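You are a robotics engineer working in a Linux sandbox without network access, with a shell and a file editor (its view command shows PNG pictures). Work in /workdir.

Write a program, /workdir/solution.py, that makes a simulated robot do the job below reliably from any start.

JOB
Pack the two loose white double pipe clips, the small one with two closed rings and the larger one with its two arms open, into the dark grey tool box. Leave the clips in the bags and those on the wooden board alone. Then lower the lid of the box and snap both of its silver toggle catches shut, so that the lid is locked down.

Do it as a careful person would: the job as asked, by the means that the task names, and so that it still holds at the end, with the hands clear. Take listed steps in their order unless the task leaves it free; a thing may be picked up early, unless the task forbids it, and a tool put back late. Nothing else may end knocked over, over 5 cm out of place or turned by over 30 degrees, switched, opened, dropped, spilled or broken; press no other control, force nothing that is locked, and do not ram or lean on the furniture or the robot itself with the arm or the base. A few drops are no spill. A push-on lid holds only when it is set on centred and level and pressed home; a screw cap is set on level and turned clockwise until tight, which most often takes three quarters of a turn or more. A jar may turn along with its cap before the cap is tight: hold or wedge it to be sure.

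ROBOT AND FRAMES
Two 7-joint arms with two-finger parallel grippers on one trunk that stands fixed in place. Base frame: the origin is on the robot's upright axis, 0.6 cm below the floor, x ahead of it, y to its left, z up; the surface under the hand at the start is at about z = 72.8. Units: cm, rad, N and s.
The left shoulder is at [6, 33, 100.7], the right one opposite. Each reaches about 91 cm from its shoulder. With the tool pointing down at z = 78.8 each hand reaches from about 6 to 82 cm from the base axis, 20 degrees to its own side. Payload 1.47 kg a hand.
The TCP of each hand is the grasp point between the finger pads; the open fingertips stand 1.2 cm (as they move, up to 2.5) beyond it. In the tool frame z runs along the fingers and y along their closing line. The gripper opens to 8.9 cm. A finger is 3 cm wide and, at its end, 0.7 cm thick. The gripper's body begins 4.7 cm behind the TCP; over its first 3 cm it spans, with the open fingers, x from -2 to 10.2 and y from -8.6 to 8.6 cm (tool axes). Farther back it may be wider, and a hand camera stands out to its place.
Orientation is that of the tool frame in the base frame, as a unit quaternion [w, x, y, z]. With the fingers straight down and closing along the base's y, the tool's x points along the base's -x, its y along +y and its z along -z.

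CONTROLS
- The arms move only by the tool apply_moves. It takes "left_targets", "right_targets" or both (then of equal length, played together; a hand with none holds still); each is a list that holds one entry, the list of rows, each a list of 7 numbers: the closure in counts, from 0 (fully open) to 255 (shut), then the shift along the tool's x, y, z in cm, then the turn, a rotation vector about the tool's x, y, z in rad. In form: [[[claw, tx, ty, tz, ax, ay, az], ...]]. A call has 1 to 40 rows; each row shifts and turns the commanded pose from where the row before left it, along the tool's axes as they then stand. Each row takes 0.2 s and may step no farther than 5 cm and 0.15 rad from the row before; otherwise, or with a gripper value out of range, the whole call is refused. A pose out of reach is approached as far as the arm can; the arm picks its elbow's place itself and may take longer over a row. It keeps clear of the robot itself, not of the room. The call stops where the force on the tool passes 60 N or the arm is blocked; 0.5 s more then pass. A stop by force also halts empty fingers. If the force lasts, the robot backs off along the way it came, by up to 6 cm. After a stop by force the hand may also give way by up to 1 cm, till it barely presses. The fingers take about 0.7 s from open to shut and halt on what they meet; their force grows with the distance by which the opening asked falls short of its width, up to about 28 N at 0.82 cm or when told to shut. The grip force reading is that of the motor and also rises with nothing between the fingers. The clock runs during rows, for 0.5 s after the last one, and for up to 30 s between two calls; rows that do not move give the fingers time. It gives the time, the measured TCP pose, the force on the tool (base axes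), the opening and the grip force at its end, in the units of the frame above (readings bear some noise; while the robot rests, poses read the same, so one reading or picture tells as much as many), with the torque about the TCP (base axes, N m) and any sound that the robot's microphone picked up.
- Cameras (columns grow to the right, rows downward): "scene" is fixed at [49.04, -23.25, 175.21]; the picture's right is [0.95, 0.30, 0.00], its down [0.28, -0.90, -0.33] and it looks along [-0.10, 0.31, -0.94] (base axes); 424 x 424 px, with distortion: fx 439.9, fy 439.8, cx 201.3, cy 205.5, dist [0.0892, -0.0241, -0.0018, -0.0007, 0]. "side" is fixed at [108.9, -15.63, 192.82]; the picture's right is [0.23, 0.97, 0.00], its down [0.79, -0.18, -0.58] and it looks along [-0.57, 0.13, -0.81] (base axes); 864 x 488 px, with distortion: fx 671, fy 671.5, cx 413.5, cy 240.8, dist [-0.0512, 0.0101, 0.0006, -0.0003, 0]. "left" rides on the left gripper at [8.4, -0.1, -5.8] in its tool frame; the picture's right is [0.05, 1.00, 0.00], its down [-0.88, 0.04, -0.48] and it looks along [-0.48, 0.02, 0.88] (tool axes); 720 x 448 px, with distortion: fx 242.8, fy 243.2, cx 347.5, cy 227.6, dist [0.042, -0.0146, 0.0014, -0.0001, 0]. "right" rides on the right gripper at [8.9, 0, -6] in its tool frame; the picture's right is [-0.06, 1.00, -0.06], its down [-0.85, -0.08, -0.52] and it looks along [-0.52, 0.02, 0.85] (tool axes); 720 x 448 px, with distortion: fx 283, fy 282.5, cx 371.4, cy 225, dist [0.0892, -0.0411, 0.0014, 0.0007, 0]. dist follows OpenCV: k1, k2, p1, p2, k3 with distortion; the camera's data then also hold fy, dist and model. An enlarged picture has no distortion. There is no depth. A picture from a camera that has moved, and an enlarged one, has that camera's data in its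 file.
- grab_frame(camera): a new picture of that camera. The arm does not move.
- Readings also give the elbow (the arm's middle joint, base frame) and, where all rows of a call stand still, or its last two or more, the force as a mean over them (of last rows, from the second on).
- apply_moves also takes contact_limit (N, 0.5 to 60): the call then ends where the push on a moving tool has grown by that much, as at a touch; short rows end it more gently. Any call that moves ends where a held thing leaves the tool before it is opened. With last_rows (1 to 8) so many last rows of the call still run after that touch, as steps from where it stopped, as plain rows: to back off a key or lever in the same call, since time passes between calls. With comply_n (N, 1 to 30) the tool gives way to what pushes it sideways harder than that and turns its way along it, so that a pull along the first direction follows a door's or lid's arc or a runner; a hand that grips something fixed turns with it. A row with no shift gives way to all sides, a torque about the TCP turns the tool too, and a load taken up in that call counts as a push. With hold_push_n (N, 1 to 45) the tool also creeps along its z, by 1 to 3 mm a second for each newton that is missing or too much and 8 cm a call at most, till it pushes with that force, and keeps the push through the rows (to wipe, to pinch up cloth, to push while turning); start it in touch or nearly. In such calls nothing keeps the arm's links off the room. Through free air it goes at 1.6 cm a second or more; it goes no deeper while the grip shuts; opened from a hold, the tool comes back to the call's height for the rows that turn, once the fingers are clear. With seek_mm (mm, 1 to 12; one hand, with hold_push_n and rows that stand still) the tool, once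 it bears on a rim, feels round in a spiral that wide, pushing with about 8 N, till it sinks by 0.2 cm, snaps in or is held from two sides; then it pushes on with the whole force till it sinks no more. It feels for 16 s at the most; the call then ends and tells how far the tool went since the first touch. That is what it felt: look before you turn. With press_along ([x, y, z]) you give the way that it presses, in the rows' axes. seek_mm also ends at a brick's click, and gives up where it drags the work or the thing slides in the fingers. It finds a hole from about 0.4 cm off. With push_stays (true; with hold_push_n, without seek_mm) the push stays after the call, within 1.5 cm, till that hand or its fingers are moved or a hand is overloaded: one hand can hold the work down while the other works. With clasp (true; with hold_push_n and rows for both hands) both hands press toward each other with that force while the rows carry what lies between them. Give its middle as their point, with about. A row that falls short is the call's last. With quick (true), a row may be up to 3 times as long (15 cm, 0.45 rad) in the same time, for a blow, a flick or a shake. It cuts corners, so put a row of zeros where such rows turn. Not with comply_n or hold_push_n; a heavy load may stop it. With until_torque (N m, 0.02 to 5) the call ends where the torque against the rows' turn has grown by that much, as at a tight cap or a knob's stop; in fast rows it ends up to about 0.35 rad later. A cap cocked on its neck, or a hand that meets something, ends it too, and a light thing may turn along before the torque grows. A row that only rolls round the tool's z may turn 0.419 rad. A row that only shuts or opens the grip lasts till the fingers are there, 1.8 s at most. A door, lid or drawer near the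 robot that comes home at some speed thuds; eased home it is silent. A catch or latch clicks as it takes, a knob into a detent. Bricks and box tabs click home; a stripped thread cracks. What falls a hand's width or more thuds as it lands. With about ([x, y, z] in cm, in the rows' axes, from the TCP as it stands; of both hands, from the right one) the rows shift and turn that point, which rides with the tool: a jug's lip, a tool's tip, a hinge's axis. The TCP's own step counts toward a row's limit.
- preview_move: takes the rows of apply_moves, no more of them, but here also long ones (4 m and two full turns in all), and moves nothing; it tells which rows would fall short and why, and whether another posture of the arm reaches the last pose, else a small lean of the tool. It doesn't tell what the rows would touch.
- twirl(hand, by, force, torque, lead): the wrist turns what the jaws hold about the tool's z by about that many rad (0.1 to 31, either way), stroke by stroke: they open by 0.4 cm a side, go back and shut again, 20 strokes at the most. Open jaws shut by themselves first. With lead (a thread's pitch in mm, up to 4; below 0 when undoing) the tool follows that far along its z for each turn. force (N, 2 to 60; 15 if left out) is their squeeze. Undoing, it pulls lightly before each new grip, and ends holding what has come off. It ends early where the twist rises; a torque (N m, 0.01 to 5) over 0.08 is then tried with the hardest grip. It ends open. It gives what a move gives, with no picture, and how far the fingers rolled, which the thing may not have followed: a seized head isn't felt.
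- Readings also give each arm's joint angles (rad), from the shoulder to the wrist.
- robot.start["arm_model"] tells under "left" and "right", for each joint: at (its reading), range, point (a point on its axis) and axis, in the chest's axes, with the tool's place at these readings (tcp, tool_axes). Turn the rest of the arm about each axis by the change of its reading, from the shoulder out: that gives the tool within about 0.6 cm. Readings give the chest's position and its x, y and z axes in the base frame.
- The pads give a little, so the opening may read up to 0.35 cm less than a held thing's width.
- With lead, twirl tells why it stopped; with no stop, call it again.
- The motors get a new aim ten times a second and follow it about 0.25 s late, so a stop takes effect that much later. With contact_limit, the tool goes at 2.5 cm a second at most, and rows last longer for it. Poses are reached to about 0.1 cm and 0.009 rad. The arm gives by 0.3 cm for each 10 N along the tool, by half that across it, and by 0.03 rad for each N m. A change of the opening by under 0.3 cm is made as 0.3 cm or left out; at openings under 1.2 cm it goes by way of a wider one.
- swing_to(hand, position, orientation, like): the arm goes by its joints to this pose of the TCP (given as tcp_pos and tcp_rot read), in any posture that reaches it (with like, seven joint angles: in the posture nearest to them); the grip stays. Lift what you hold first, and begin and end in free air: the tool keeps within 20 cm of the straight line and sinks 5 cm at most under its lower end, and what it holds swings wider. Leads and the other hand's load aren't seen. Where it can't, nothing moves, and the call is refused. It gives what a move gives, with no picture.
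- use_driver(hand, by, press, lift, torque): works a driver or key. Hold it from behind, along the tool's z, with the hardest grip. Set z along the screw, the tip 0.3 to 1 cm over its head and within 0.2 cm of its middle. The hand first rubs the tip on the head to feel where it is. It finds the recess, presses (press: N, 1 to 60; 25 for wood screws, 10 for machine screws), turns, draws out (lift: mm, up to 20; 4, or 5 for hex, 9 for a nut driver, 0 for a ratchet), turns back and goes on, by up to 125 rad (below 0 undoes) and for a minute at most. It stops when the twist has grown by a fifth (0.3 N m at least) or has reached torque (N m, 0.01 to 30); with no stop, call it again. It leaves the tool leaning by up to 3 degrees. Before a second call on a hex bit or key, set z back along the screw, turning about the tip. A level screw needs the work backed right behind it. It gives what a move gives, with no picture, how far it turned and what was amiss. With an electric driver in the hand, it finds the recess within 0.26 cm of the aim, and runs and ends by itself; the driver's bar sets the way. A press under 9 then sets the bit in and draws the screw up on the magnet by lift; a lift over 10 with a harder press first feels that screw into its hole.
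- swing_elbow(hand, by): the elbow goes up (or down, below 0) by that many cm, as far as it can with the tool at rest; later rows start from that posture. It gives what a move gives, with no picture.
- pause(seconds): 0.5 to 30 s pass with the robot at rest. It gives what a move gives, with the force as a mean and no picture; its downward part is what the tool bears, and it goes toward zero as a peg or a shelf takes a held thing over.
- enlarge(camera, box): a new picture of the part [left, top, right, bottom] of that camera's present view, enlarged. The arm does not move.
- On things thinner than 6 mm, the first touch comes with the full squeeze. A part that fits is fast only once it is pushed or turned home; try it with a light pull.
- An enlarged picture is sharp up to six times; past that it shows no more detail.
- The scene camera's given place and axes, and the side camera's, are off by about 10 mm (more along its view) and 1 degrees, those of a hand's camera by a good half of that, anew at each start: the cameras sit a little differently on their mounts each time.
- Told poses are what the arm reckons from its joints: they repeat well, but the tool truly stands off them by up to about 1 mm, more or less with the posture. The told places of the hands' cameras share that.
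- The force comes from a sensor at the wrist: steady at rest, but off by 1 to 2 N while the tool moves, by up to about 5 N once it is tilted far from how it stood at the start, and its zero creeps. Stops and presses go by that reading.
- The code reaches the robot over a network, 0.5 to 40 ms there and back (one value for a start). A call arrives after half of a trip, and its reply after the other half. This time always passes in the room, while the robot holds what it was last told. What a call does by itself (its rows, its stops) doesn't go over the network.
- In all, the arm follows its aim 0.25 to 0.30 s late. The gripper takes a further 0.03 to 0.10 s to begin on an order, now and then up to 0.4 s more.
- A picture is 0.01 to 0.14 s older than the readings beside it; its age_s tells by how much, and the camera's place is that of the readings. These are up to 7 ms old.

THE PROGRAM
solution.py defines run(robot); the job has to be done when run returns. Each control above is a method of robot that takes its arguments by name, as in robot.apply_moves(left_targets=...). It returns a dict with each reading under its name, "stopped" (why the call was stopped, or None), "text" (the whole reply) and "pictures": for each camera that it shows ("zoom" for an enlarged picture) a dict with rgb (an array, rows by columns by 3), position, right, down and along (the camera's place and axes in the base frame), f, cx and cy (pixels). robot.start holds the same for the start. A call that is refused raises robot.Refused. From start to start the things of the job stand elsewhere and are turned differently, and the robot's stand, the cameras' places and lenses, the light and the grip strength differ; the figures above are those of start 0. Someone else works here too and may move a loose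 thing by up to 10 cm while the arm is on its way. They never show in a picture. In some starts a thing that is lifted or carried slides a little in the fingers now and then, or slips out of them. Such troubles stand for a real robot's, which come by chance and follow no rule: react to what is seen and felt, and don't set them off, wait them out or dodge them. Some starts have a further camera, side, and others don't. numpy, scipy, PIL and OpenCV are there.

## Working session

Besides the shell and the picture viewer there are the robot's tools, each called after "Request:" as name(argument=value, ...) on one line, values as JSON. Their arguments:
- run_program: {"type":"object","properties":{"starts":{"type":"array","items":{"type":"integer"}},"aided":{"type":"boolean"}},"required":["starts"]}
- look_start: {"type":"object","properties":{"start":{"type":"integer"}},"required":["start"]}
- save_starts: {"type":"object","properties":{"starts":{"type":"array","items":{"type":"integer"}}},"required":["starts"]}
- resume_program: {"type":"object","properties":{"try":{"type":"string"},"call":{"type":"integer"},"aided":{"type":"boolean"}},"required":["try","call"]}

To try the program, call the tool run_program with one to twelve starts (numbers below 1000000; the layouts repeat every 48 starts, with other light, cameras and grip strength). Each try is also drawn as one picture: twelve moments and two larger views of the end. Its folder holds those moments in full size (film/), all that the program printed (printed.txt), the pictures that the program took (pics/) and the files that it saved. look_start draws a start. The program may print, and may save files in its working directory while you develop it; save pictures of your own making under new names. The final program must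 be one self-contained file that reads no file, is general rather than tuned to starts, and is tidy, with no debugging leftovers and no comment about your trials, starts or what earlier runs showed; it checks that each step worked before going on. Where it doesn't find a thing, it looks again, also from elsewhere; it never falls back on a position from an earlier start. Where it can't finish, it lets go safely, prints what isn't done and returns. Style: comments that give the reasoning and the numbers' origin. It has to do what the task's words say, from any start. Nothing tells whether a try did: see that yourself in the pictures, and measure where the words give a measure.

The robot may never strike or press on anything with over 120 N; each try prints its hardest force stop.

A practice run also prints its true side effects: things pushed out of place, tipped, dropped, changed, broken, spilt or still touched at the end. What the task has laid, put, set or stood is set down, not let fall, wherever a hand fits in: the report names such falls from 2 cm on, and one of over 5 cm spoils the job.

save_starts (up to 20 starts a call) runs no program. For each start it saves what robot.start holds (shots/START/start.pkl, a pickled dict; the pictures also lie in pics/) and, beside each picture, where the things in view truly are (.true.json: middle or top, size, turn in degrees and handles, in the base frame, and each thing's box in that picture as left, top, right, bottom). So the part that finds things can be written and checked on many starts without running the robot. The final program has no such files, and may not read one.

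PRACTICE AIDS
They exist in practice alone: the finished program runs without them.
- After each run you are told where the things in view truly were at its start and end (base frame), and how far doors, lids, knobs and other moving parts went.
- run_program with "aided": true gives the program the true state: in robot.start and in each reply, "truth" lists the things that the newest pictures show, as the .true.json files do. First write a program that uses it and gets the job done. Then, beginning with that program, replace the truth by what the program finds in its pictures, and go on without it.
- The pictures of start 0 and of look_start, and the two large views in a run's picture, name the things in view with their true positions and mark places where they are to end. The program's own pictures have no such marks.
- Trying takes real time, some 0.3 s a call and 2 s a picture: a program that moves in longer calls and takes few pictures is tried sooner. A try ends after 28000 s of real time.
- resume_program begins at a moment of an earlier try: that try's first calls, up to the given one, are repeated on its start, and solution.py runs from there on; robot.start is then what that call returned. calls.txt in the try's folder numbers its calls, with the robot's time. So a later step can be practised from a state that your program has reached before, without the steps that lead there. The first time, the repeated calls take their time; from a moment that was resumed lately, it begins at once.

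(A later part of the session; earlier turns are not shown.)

Request:
run_program(starts=[360016,364817,369618,374420,379221,384022,388824,393626,398428,403229,408030,412831])

```text
start 360016: the program ran to its end; ended at 261 s after 173 calls; force stops 0; side effects: none; picture: runs/046_start360016/film.png
truly, at the start (base frame, cm): small double pipe clip middle [50.3, -9.9, 72.0], turned 135.0 degrees; tool box top [60.1, 16.4, 71.6], turned -83.0 degrees; large double pipe clip middle [55.1, -17.2, 72.0], turned -69.0 degrees; tool box lid middle [75.5, 18.3, 90.8], turned to 105.0 degrees (shut 0.0, open 105.0); left tool box catch middle [47.0, 24.9, 79.8], turned to 80.0 degrees (shut 0.0, open 80.0); right tool box catch middle [49.4, 5.0, 79.8], turned to 80.0 degrees (shut 0.0, open 80.0)
truly, at the end (base frame, cm): small double pipe clip middle [61.0, 8.7, 72.3], turned 98.0 degrees; tool box top [59.7, 16.7, 71.6], turned -83.0 degrees; large double pipe clip middle [59.4, 18.7, 72.4], turned -52.0 degrees; tool box lid middle [59.3, 16.6, 85.7], turned to -0.0 degrees (shut 0.0, open 105.0); left tool box catch middle [48.5, 25.3, 82.2], turned to 0.0 degrees (shut 0.0, open 80.0); right tool box catch middle [51.1, 5.4, 82.2], turned to 0.0 degrees (shut 0.0, open 80.0)
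truly, parts that move: tool box lid turns from 0 (shut) to 105 (open) degrees: 105 at the start, -0 to 105 on the way, -0 at the end; left tool box catch turns from 0 (shut) to 80 (open) degrees: 80 at the start, 0 to 80 on the way, 0 at the end; right tool box catch turns from 0 (shut) to 80 (open) degrees: 80 at the start, 0 to 80 on the way, 0 at the end; small loose clip left lid turns from 0 (shut) to 150 (open) degrees: -0 at the start, -0 to -0 on the way, -0 at the end; small loose clip right lid turns from 0 (shut) to 150 (open) degrees: -0 at the start, -0 to -0 on the way, -0 at the end; large loose clip left lid turns from 0 (shut) to 150 (open) degrees: 97 at the start, 97 to 97 on the way, 97 at the end; large clip jaw turns from -5 (shut) to 20 (open) degrees: -5 at the start, -5 to -5 on the way, -5 at the end; large clip jaw turns from -5 (shut) to 20 (open) degrees: -5 at the start, -5 to -5 on the way, -5 at the end
Both clips are in the box, the lid is down and both catches have clicked shut.

start 364817: the program ran to its end; ended at 260 s after 150 calls; force stops 0; side effects: none; picture: runs/046_start364817/film.png
truly, at the start (base frame, cm): small double pipe clip middle [64.8, -41.3, 74.1], turned -77.0 degrees; tool box top [62.1, 3.0, 73.8], turned -94.0 degrees; large double pipe clip middle [57.9, -26.3, 74.1], turned -102.0 degrees; tool box lid middle [79.0, 1.8, 94.9], turned to 105.0 degrees (shut 0.0, open 105.0); left tool box catch middle [49.8, 14.8, 82.9], turned to 80.0 degrees (shut 0.0, open 80.0); right tool box catch middle [48.3, -6.9, 82.9], turned to 80.0 degrees (shut 0.0, open 80.0)
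truly, at the end (base frame, cm): small double pipe clip middle [61.8, -6.2, 74.5], turned 57.0 degrees; tool box top [62.1, 3.0, 73.8], turned -94.0 degrees; large double pipe clip middle [61.8, 6.1, 74.5], turned -64.0 degrees; tool box lid middle [61.6, 3.0, 89.5], turned to -0.0 degrees (shut 0.0, open 105.0); left tool box catch middle [51.9, 14.6, 85.6], turned to 0.0 degrees (shut 0.0, open 80.0); right tool box catch middle [50.5, -7.2, 85.6], turned to 0.0 degrees (shut 0.0, open 80.0)
truly, parts that move: tool box lid turns from 0 (shut) to 105 (open) degrees: 105 at the start, -0 to 105 on the way, -0 at the end; left tool box catch turns from 0 (shut) to 80 (open) degrees: 80 at the start, 0 to 80 on the way, 0 at the end; right tool box catch turns from 0 (shut) to 80 (open) degrees: 80 at the start, -0 to 80 on the way, 0 at the end; small loose clip left lid turns from 0 (shut) to 150 (open) degrees: -0 at the start, -0 to -0 on the way, -0 at the end; small clip jaw turns from -5 (shut) to 20 (open) degrees: -5 at the start, -5 to -5 on the way, -5 at the end; large loose clip right lid turns from 0 (shut) to 150 (open) degrees: 70 at the start, 70 to 70 on the way, 70 at the end; large clip jaw turns from -5 (shut) to 20 (open) degrees: -5 at the start, -5 to -5 on the way, -5 at the end; large loose clip left lid turns from 0 (shut) to 150 (open) degrees: 97 at the start, 97 to 97 on the way, 97 at the end
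Both clips are in the box, the lid is down and both catches have clicked shut.

start 369618: the program ran to its end; ended at 230 s after 153 calls; force stops 0; side effects: none; picture: runs/046_start369618/film.png
truly, at the start (base frame, cm): small double pipe clip middle [45.7, -28.7, 70.6], turned 59.0 degrees; tool box top [60.3, 0.7, 70.3], turned -81.0 degrees; large double pipe clip middle [57.4, -25.6, 70.7], turned 122.0 degrees; tool box lid middle [75.2, 3.1, 89.1], turned to 105.0 degrees (shut 0.0, open 105.0); left tool box catch middle [47.2, 8.4, 78.4], turned to 80.0 degrees (shut 0.0, open 80.0); right tool box catch middle [50.4, -10.7, 78.4], turned to 80.0 degrees (shut 0.0, open 80.0)
truly, at the end (base frame, cm): small double pipe clip middle [62.1, -6.6, 71.0], turned 70.0 degrees; tool box top [60.5, 1.1, 70.3], turned -81.0 degrees; large double pipe clip middle [60.2, 4.7, 71.0], turned 129.0 degrees; tool box lid middle [60.1, 1.0, 84.3], turned to -0.0 degrees (shut 0.0, open 105.0); left tool box catch middle [49.4, 9.2, 80.8], turned to 0.0 degrees (shut 0.0, open 80.0); right tool box catch middle [52.4, -10.0, 80.8], turned to 0.0 degrees (shut 0.0, open 80.0)
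truly, parts that move: tool box lid turns from 0 (shut) to 105 (open) degrees: 105 at the start, -0 to 105 on the way, -0 at the end; left tool box catch turns from 0 (shut) to 80 (open) degrees: 80 at the start, 0 to 80 on the way, 0 at the end; right tool box catch turns from 0 (shut) to 80 (open) degrees: 80 at the start, 0 to 80 on the way, 0 at the end; small loose clip left lid turns from 0 (shut) to 150 (open) degrees: -0 at the start, -0 to -0 on the way, -0 at the end; small loose clip right lid turns from 0 (shut) to 150 (open) degrees: -0 at the start, -0 to -0 on the way, -0 at the end; small clip jaw turns from -5 (shut) to 20 (open) degrees: -5 at the start, -5 to -5 on the way, -5 at the end; small clip jaw turns from -5 (shut) to 20 (open) degrees: -5 at the start, -5 to -5 on the way, -5 at the end; small clip jaw turns from -5 (shut) to 20 (open) degrees: -5 at the start, -5 to -5 on the way, -5 at the end
Both clips are in the box, the lid is down and both catches have clicked shut.

start 374420: the program ran to its end; ended at 249 s after 150 calls; force stops 0; side effects: none; picture: runs/046_start374420/film.png
truly, at the start (base frame, cm): small double pipe clip middle [59.5, -24.8, 72.8], turned -124.0 degrees; tool box top [52.7, 13.2, 72.5], turned -84.0 degrees; large double pipe clip middle [46.2, -29.5, 72.9], turned 154.0 degrees; tool box lid middle [68.4, 14.7, 92.3], turned to 105.0 degrees (shut 0.0, open 105.0); left tool box catch middle [39.6, 22.1, 81.2], turned to 80.0 degrees (shut 0.0, open 80.0); right tool box catch middle [41.6, 1.9, 81.2], turned to 80.0 degrees (shut 0.0, open 80.0); tool box middle [52.7, 13.2, 77.8], turned -84.0 degrees
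truly, at the end (base frame, cm): small double pipe clip middle [52.9, 6.6, 73.2], turned -54.0 degrees; tool box top [52.4, 13.1, 72.5], turned -84.0 degrees; large double pipe clip middle [52.1, 17.3, 73.3], turned 127.0 degrees; tool box lid middle [52.0, 13.0, 87.4], turned to -0.0 degrees (shut 0.0, open 105.0); left tool box catch middle [41.3, 22.0, 83.7], turned to 0.0 degrees (shut 0.0, open 80.0); right tool box catch middle [43.5, 1.9, 83.7], turned to 0.0 degrees (shut 0.0, open 80.0)
truly, parts that move: tool box lid turns from 0 (shut) to 105 (open) degrees: 105 at the start, -0 to 105 on the way, -0 at the end; left tool box catch turns from 0 (shut) to 80 (open) degrees: 80 at the start, -0 to 80 on the way, 0 at the end; right tool box catch turns from 0 (shut) to 80 (open) degrees: 80 at the start, 0 to 80 on the way, 0 at the end; front right small clip lid turns from 0 (shut) to 150 (open) degrees: -0 at the start, -0 to -0 on the way, -0 at the end; back right small clip lid turns from 0 (shut) to 150 (open) degrees: -0 at the start, -0 to -0 on the way, -0 at the end; large loose clip right lid turns from 0 (shut) to 150 (open) degrees: 70 at the start, 70 to 70 on the way, 70 at the end; large clip jaw turns from -5 (shut) to 20 (open) degrees: -5 at the start, -5 to -5 on the way, -5 at the end; large clip jaw turns from -5 (shut) to 20 (open) degrees: -5 at the start, -5 to -5 on the way, -5 at the end
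Both clips are in the box, the lid is down and both catches have clicked shut.

start 379221: the program ran to its end; ended at 268 s after 161 calls; force stops 0; side effects: none; picture: runs/046_start379221/film.png
truly, at the start (base frame, cm): small double pipe clip middle [56.3, -15.7, 83.8], turned -93.0 degrees; tool box top [55.0, 15.6, 83.5], turned -84.0 degrees; large double pipe clip middle [50.7, -35.7, 83.8], turned 129.0 degrees; tool box lid middle [74.9, 17.6, 108.1], turned to 105.0 degrees (shut 0.0, open 105.0); left tool box catch middle [38.4, 27.0, 94.0], turned to 80.0 degrees (shut 0.0, open 80.0); right tool box catch middle [41.0, 1.3, 94.0], turned to 80.0 degrees (shut 0.0, open 80.0)
truly, at the end (base frame, cm): small double pipe clip middle [52.7, 3.7, 84.2], turned -24.0 degrees; tool box top [54.9, 15.8, 83.5], turned -84.0 degrees; large double pipe clip middle [55.1, 15.7, 84.3], turned 126.0 degrees; tool box lid middle [54.3, 15.7, 101.7], turned to -0.0 degrees (shut 0.0, open 105.0); left tool box catch middle [40.8, 27.3, 97.1], turned to 0.0 degrees (shut 0.0, open 80.0); right tool box catch middle [43.3, 1.7, 97.1], turned to 0.0 degrees (shut 0.0, open 80.0)
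truly, parts that move: tool box lid turns from 0 (shut) to 105 (open) degrees: 105 at the start, -0 to 105 on the way, -0 at the end; left tool box catch turns from 0 (shut) to 80 (open) degrees: 80 at the start, 0 to 80 on the way, 0 at the end; right tool box catch turns from 0 (shut) to 80 (open) degrees: 80 at the start, 0 to 80 on the way, 0 at the end; small clip jaw turns from -5 (shut) to 20 (open) degrees: -5 at the start, -5 to -5 on the way, -5 at the end; small loose clip right lid turns from 0 (shut) to 150 (open) degrees: -0 at the start, -0 to -0 on the way, -0 at the end; small loose clip left lid turns from 0 (shut) to 150 (open) degrees: -0 at the start, -0 to -0 on the way, -0 at the end; small clip jaw turns from -5 (shut) to 20 (open) degrees: -5 at the start, -5 to -5 on the way, -5 at the end; large loose clip right lid turns from 0 (shut) to 150 (open) degrees: 70 at the start, 70 to 70 on the way, 70 at the end
Both clips are in the box, the lid is down and both catches have clicked shut.

start 384022: the program ran to its end; ended at 259 s after 158 calls; force stops 0; side effects: none; picture: runs/046_start384022/film.png
truly, at the start (base frame, cm): small double pipe clip middle [62.2, -26.9, 80.2], turned 142.0 degrees; tool box top [58.2, 11.9, 79.9], turned -84.0 degrees; large double pipe clip middle [47.6, -31.8, 80.3], turned -155.0 degrees; tool box lid middle [77.2, 13.9, 103.8], turned to 105.0 degrees (shut 0.0, open 105.0); left tool box catch middle [42.2, 22.6, 90.3], turned to 80.0 degrees (shut 0.0, open 80.0); right tool box catch middle [44.8, -1.9, 90.3], turned to 80.0 degrees (shut 0.0, open 80.0)
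truly, at the end (base frame, cm): small double pipe clip middle [59.9, 1.1, 80.7], turned 96.0 degrees; tool box top [58.4, 11.7, 79.9], turned -84.0 degrees; large double pipe clip middle [55.5, 11.7, 80.7], turned -24.0 degrees; tool box lid middle [57.9, 11.7, 97.8], turned to -0.0 degrees (shut 0.0, open 105.0); left tool box catch middle [44.9, 22.7, 93.4], turned to 0.0 degrees (shut 0.0, open 80.0); right tool box catch middle [47.4, -1.7, 93.4], turned to 0.0 degrees (shut 0.0, open 80.0)
truly, parts that move: tool box lid turns from 0 (shut) to 105 (open) degrees: 105 at the start, -0 to 105 on the way, -0 at the end; left tool box catch turns from 0 (shut) to 80 (open) degrees: 80 at the start, 0 to 80 on the way, 0 at the end; right tool box catch turns from 0 (shut) to 80 (open) degrees: 80 at the start, 0 to 80 on the way, 0 at the end; small loose clip right lid turns from 0 (shut) to 150 (open) degrees: -0 at the start, -0 to -0 on the way, -0 at the end; small clip jaw turns from -5 (shut) to 20 (open) degrees: -5 at the start, -5 to -5 on the way, -5 at the end; small loose clip left lid turns from 0 (shut) to 150 (open) degrees: -0 at the start, -0 to -0 on the way, -0 at the end; large loose clip left lid turns from 0 (shut) to 150 (open) degrees: 97 at the start, 97 to 97 on the way, 97 at the end; small clip jaw turns from -5 (shut) to 20 (open) degrees: -5 at the start, -5 to -5 on the way, -5 at the end
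Both clips are in the box, the lid is down and both catches have clicked shut.

start 388824: the program ran to its end; ended at 244 s after 154 calls; force stops 0; side effects: none; picture: runs/046_start388824/film.png
truly, at the start (base frame, cm): small double pipe clip middle [47.1, -33.7, 71.6], turned 29.0 degrees; tool box top [54.5, 12.1, 71.3], turned -92.0 degrees; large double pipe clip middle [51.7, -23.8, 71.6], turned -134.0 degrees; tool box lid middle [71.1, 11.5, 91.7], turned to 105.0 degrees (shut 0.0, open 105.0); left tool box catch middle [42.1, 23.4, 80.0], turned to 80.0 degrees (shut 0.0, open 80.0); right tool box catch middle [41.3, 1.9, 80.0], turned to 80.0 degrees (shut 0.0, open 80.0)
truly, at the end (base frame, cm): small double pipe clip middle [54.6, 2.9, 72.0], turned 58.0 degrees; tool box top [54.8, 12.0, 71.3], turned -93.0 degrees; large double pipe clip middle [54.9, 14.6, 72.0], turned -63.0 degrees; tool box lid middle [54.3, 12.0, 86.3], turned to -0.0 degrees (shut 0.0, open 105.0); left tool box catch middle [44.5, 23.2, 82.6], turned to 0.0 degrees (shut 0.0, open 80.0); right tool box catch middle [43.5, 1.7, 82.6], turned to 0.0 degrees (shut 0.0, open 80.0)
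truly, parts that move: tool box lid turns from 0 (shut) to 105 (open) degrees: 105 at the start, -0 to 105 on the way, -0 at the end; left tool box catch turns from 0 (shut) to 80 (open) degrees: 80 at the start, 0 to 80 on the way, 0 at the end; right tool box catch turns from 0 (shut) to 80 (open) degrees: 80 at the start, 0 to 80 on the way, 0 at the end; small loose clip left lid turns from 0 (shut) to 150 (open) degrees: -0 at the start, -0 to -0 on the way, -0 at the end; small loose clip right lid turns from 0 (shut) to 150 (open) degrees: -0 at the start, -0 to -0 on the way, -0 at the end; large loose clip right lid turns from 0 (shut) to 150 (open) degrees: 70 at the start, 70 to 70 on the way, 70 at the end; large push-fit coupler collet slides from 0 (shut) to 1 (open) mm: -0 at the start, -0 to -0 on the way, -0 at the end; large push-fit coupler collar turns from 0 (shut) to 90 (open) degrees: -0 at the start, -0 to -0 on the way, -0 at the end
Both clips are in the box, the lid is down and both catches have clicked shut.

start 393626: the program ran to its end; ended at 247 s after 152 calls; force stops 0; side effects: none; picture: runs/046_start393626/film.png
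truly, at the start (base frame, cm): small double pipe clip middle [48.6, -33.9, 72.2], turned 103.0 degrees; tool box top [50.9, -1.4, 72.0], turned -78.0 degrees; large double pipe clip middle [56.7, -26.4, 72.2], turned -7.0 degrees; tool box lid middle [67.7, 2.3, 93.5], turned to 105.0 degrees (shut 0.0, open 105.0); left tool box catch middle [35.6, 6.5, 81.5], turned to 80.0 degrees (shut 0.0, open 80.0); right tool box catch middle [40.3, -14.9, 81.5], turned to 80.0 degrees (shut 0.0, open 80.0)
truly, at the end (base frame, cm): small double pipe clip middle [53.3, -10.6, 72.6], turned 73.0 degrees; tool box top [50.8, -1.4, 72.0], turned -78.0 degrees; large double pipe clip middle [46.9, -2.4, 72.6], turned 70.0 degrees; tool box lid middle [50.3, -1.5, 88.3], turned to -0.0 degrees (shut 0.0, open 105.0); left tool box catch middle [37.7, 7.0, 84.2], turned to 0.0 degrees (shut 0.0, open 80.0); right tool box catch middle [42.4, -14.5, 84.2], turned to 0.0 degrees (shut 0.0, open 80.0)
truly, parts that move: tool box lid turns from 0 (shut) to 105 (open) degrees: 105 at the start, -0 to 105 on the way, -0 at the end; left tool box catch turns from 0 (shut) to 80 (open) degrees: 80 at the start, 0 to 80 on the way, 0 at the end; right tool box catch turns from 0 (shut) to 80 (open) degrees: 80 at the start, 0 to 80 on the way, 0 at the end; small loose clip left lid turns from 0 (shut) to 150 (open) degrees: -0 at the start, -0 to -0 on the way, -0 at the end; small clip jaw turns from -5 (shut) to 20 (open) degrees: -5 at the start, -5 to -5 on the way, -5 at the end; small loose clip right lid turns from 0 (shut) to 150 (open) degrees: -0 at the start, -0 to -0 on the way, -0 at the end; small clip jaw turns from -5 (shut) to 20 (open) degrees: -5 at the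 start, -5 to -5 on the way, -5 at the end; large loose clip left lid turns from 0 (shut) to 150 (open) degrees: 97 at the start, 97 to 97 on the way, 97 at the end
Both clips are in the box, the lid is down and both catches have clicked shut.

start 398428: the program ran to its end; ended at 244 s after 145 calls; force stops 0; side effects: none; picture: runs/046_start398428/film.png
truly, at the start (base frame, cm): small double pipe clip middle [39.3, -36.3, 82.0], turned -89.0 degrees; tool box top [52.8, 13.5, 81.7], turned -88.0 degrees; large double pipe clip middle [40.7, -23.6, 82.0], turned 95.0 degrees; tool box lid middle [72.4, 14.0, 106.1], turned to 105.0 degrees (shut 0.0, open 105.0); left tool box catch middle [37.4, 25.6, 92.3], turned to 80.0 degrees (shut 0.0, open 80.0); right tool box catch middle [38.1, 0.5, 92.3], turned to 80.0 degrees (shut 0.0, open 80.0)
truly, at the end (base frame, cm): small double pipe clip middle [53.2, 2.0, 82.4], turned -29.0 degrees; tool box top [52.8, 13.4, 81.7], turned -89.0 degrees; large double pipe clip middle [53.0, 14.0, 82.5], turned 91.0 degrees; tool box lid middle [52.3, 13.4, 100.0], turned to -0.0 degrees (shut 0.0, open 105.0); left tool box catch middle [39.9, 25.7, 95.4], turned to 0.0 degrees (shut 0.0, open 80.0); right tool box catch middle [40.6, 0.6, 95.4], turned to 0.0 degrees (shut 0.0, open 80.0)
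truly, parts that move: tool box lid turns from 0 (shut) to 105 (open) degrees: 105 at the start, -0 to 105 on the way, -0 at the end; left tool box catch turns from 0 (shut) to 80 (open) degrees: 80 at the start, 0 to 80 on the way, 0 at the end; right tool box catch turns from 0 (shut) to 80 (open) degrees: 80 at the start, 0 to 80 on the way, 0 at the end; small clip jaw turns from -5 (shut) to 20 (open) degrees: -5 at the start, -5 to -5 on the way, -5 at the end; small loose clip left lid turns from 0 (shut) to 150 (open) degrees: -0 at the start, -0 to -0 on the way, -0 at the end; small clip jaw turns from -5 (shut) to 20 (open) degrees: -5 at the start, -5 to -5 on the way, -5 at the end; small loose clip right lid turns from 0 (shut) to 150 (open) degrees: -0 at the start, -0 to -0 on the way, -0 at the end; large loose clip left lid turns from 0 (shut) to 150 (open) degrees: 97 at the start, 97 to 97 on the way, 97 at the end
Both clips are in the box, the lid is down and both catches have clicked shut.

start 403229: the program ran to its end; ended at 265 s after 159 calls; force stops 0; side effects: none; picture: runs/046_start403229/film.png
truly, at the start (base frame, cm): small double pipe clip middle [54.3, -12.5, 82.1], turned 23.0 degrees; tool box top [52.8, 21.3, 81.8], turned -83.0 degrees; large double pipe clip middle [44.3, -30.4, 82.2], turned 30.0 degrees; tool box lid middle [72.2, 23.6, 106.2], turned to 105.0 degrees (shut 0.0, open 105.0); left tool box catch middle [36.5, 31.8, 92.5], turned to 80.0 degrees (shut 0.0, open 80.0); right tool box catch middle [39.5, 7.2, 92.5], turned to 80.0 degrees (shut 0.0, open 80.0)
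truly, at the end (base frame, cm): small double pipe clip middle [54.7, 10.1, 82.6], turned 39.0 degrees; tool box top [53.0, 21.3, 81.8], turned -84.0 degrees; large double pipe clip middle [48.3, 18.0, 82.6], turned 38.0 degrees; tool box lid middle [52.5, 21.2, 100.3], turned to -0.0 degrees (shut 0.0, open 105.0); left tool box catch middle [39.2, 32.2, 95.7], turned to 0.0 degrees (shut 0.0, open 80.0); right tool box catch middle [42.1, 7.5, 95.7], turned to 0.0 degrees (shut 0.0, open 80.0)
truly, parts that move: tool box lid turns from 0 (shut) to 105 (open) degrees: 105 at the start, -0 to 105 on the way, -0 at the end; left tool box catch turns from 0 (shut) to 80 (open) degrees: 80 at the start, -0 to 80 on the way, 0 at the end; right tool box catch turns from 0 (shut) to 80 (open) degrees: 80 at the start, -0 to 80 on the way, 0 at the end; small loose clip left lid turns from 0 (shut) to 150 (open) degrees: -0 at the start, -0 to -0 on the way, -0 at the end; small loose clip right lid turns from 0 (shut) to 150 (open) degrees: -0 at the start, -0 to -0 on the way, -0 at the end; large loose clip right lid turns from 0 (shut) to 150 (open) degrees: 70 at the start, 70 to 70 on the way, 70 at the end; large clip jaw turns from -5 (shut) to 20 (open) degrees: -5 at the start, -5 to -5 on the way, -5 at the end; large clip jaw turns from -5 (shut) to 20 (open) degrees: -5 at the start, -5 to -5 on the way, -5 at the end
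Both clips are in the box, the lid is down and both catches have clicked shut.

start 408030: the program ran to its end; ended at 312 s after 177 calls; force stops 0; side effects: none; picture: runs/046_start408030/film.png
truly, at the start (base frame, cm): small double pipe clip middle [61.9, -27.8, 82.5], turned -51.0 degrees; tool box top [59.5, 8.5, 82.2], turned -90.0 degrees; large double pipe clip middle [44.7, -24.8, 82.5], turned -56.0 degrees; tool box lid middle [79.7, 8.6, 107.3], turned to 105.0 degrees (shut 0.0, open 105.0); left tool box catch middle [43.9, 21.3, 93.1], turned to 80.0 degrees (shut 0.0, open 80.0); right tool box catch middle [44.1, -4.6, 93.1], turned to 80.0 degrees (shut 0.0, open 80.0)
truly, at the end (base frame, cm): small double pipe clip middle [59.7, -3.4, 83.0], turned 30.0 degrees; tool box top [59.2, 8.5, 82.2], turned -90.0 degrees; large double pipe clip middle [56.2, 8.7, 83.0], turned 0.0 degrees; tool box lid middle [58.7, 8.5, 101.0], turned to -0.0 degrees (shut 0.0, open 105.0); left tool box catch middle [46.2, 21.4, 96.3], turned to 0.0 degrees (shut 0.0, open 80.0); right tool box catch middle [46.4, -4.5, 96.3], turned to 0.0 degrees (shut 0.0, open 80.0)
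truly, parts that move: tool box lid turns from 0 (shut) to 105 (open) degrees: 105 at the start, -0 to 105 on the way, -0 at the end; left tool box catch turns from 0 (shut) to 80 (open) degrees: 80 at the start, 0 to 80 on the way, 0 at the end; right tool box catch turns from 0 (shut) to 80 (open) degrees: 80 at the start, -0 to 80 on the way, 0 at the end; small loose clip left lid turns from 0 (shut) to 150 (open) degrees: -0 at the start, -0 to -0 on the way, -0 at the end; large loose clip right lid turns from 0 (shut) to 150 (open) degrees: 70 at the start, 70 to 70 on the way, 70 at the end; small loose clip right lid turns from 0 (shut) to 150 (open) degrees: -0 at the start, -0 to -0 on the way, -0 at the end; small clip jaw turns from -5 (shut) to 20 (open) degrees: -5 at the start, -5 to -5 on the way, -5 at the end; large clip jaw turns from -5 (shut) to 20 (open) degrees: -5 at the start, -5 to -5 on the way, -5 at the end
Both clips are in the box, the lid is down and both catches have clicked shut.

start 412831: the program ran to its end; ended at 249 s after 155 calls; force stops 0; side effects: none; picture: runs/046_start412831/film.png
truly, at the start (base frame, cm): small double pipe clip middle [49.1, -39.7, 70.9], turned -164.0 degrees; tool box top [60.9, 2.4, 70.6], turned -95.0 degrees; large double pipe clip middle [56.2, -34.2, 71.0], turned 153.0 degrees; tool box lid middle [76.4, 1.0, 90.3], turned to 105.0 degrees (shut 0.0, open 105.0); left tool box catch middle [49.8, 13.4, 79.4], turned to 80.0 degrees (shut 0.0, open 80.0); right tool box catch middle [48.0, -6.4, 79.4], turned to 80.0 degrees (shut 0.0, open 80.0)
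truly, at the end (base frame, cm): small double pipe clip middle [60.1, -3.8, 71.3], turned -64.0 degrees; tool box top [61.1, 2.2, 70.6], turned -95.0 degrees; large double pipe clip middle [61.7, 6.2, 71.3], turned 115.0 degrees; tool box lid middle [60.7, 2.2, 85.6], turned to -0.0 degrees (shut 0.0, open 105.0); left tool box catch middle [52.1, 13.0, 81.9], turned to 0.0 degrees (shut 0.0, open 80.0); right tool box catch middle [50.3, -6.8, 81.9], turned to 0.0 degrees (shut 0.0, open 80.0)
truly, parts that move: tool box lid turns from 0 (shut) to 105 (open) degrees: 105 at the start, -0 to 105 on the way, -0 at the end; left tool box catch turns from 0 (shut) to 80 (open) degrees: 80 at the start, 0 to 80 on the way, 0 at the end; right tool box catch turns from 0 (shut) to 80 (open) degrees: 80 at the start, 0 to 80 on the way, 0 at the end; small loose clip right lid turns from 0 (shut) to 150 (open) degrees: -0 at the start, -0 to -0 on the way, -0 at the end; small loose clip left lid turns from 0 (shut) to 150 (open) degrees: -0 at the start, -0 to -0 on the way, -0 at the end; large loose clip right lid turns from 0 (shut) to 150 (open) degrees: 70 at the start, 70 to 70 on the way, 70 at the end; large clip jaw turns from -5 (shut) to 20 (open) degrees: -5 at the start, -5 to -5 on the way, -5 at the end; large clip jaw turns from -5 (shut) to 20 (open) degrees: -5 at the start, -5 to -5 on the way, -5 at the end
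Both clips are in the box, the lid is down and both catches have clicked shut.
```

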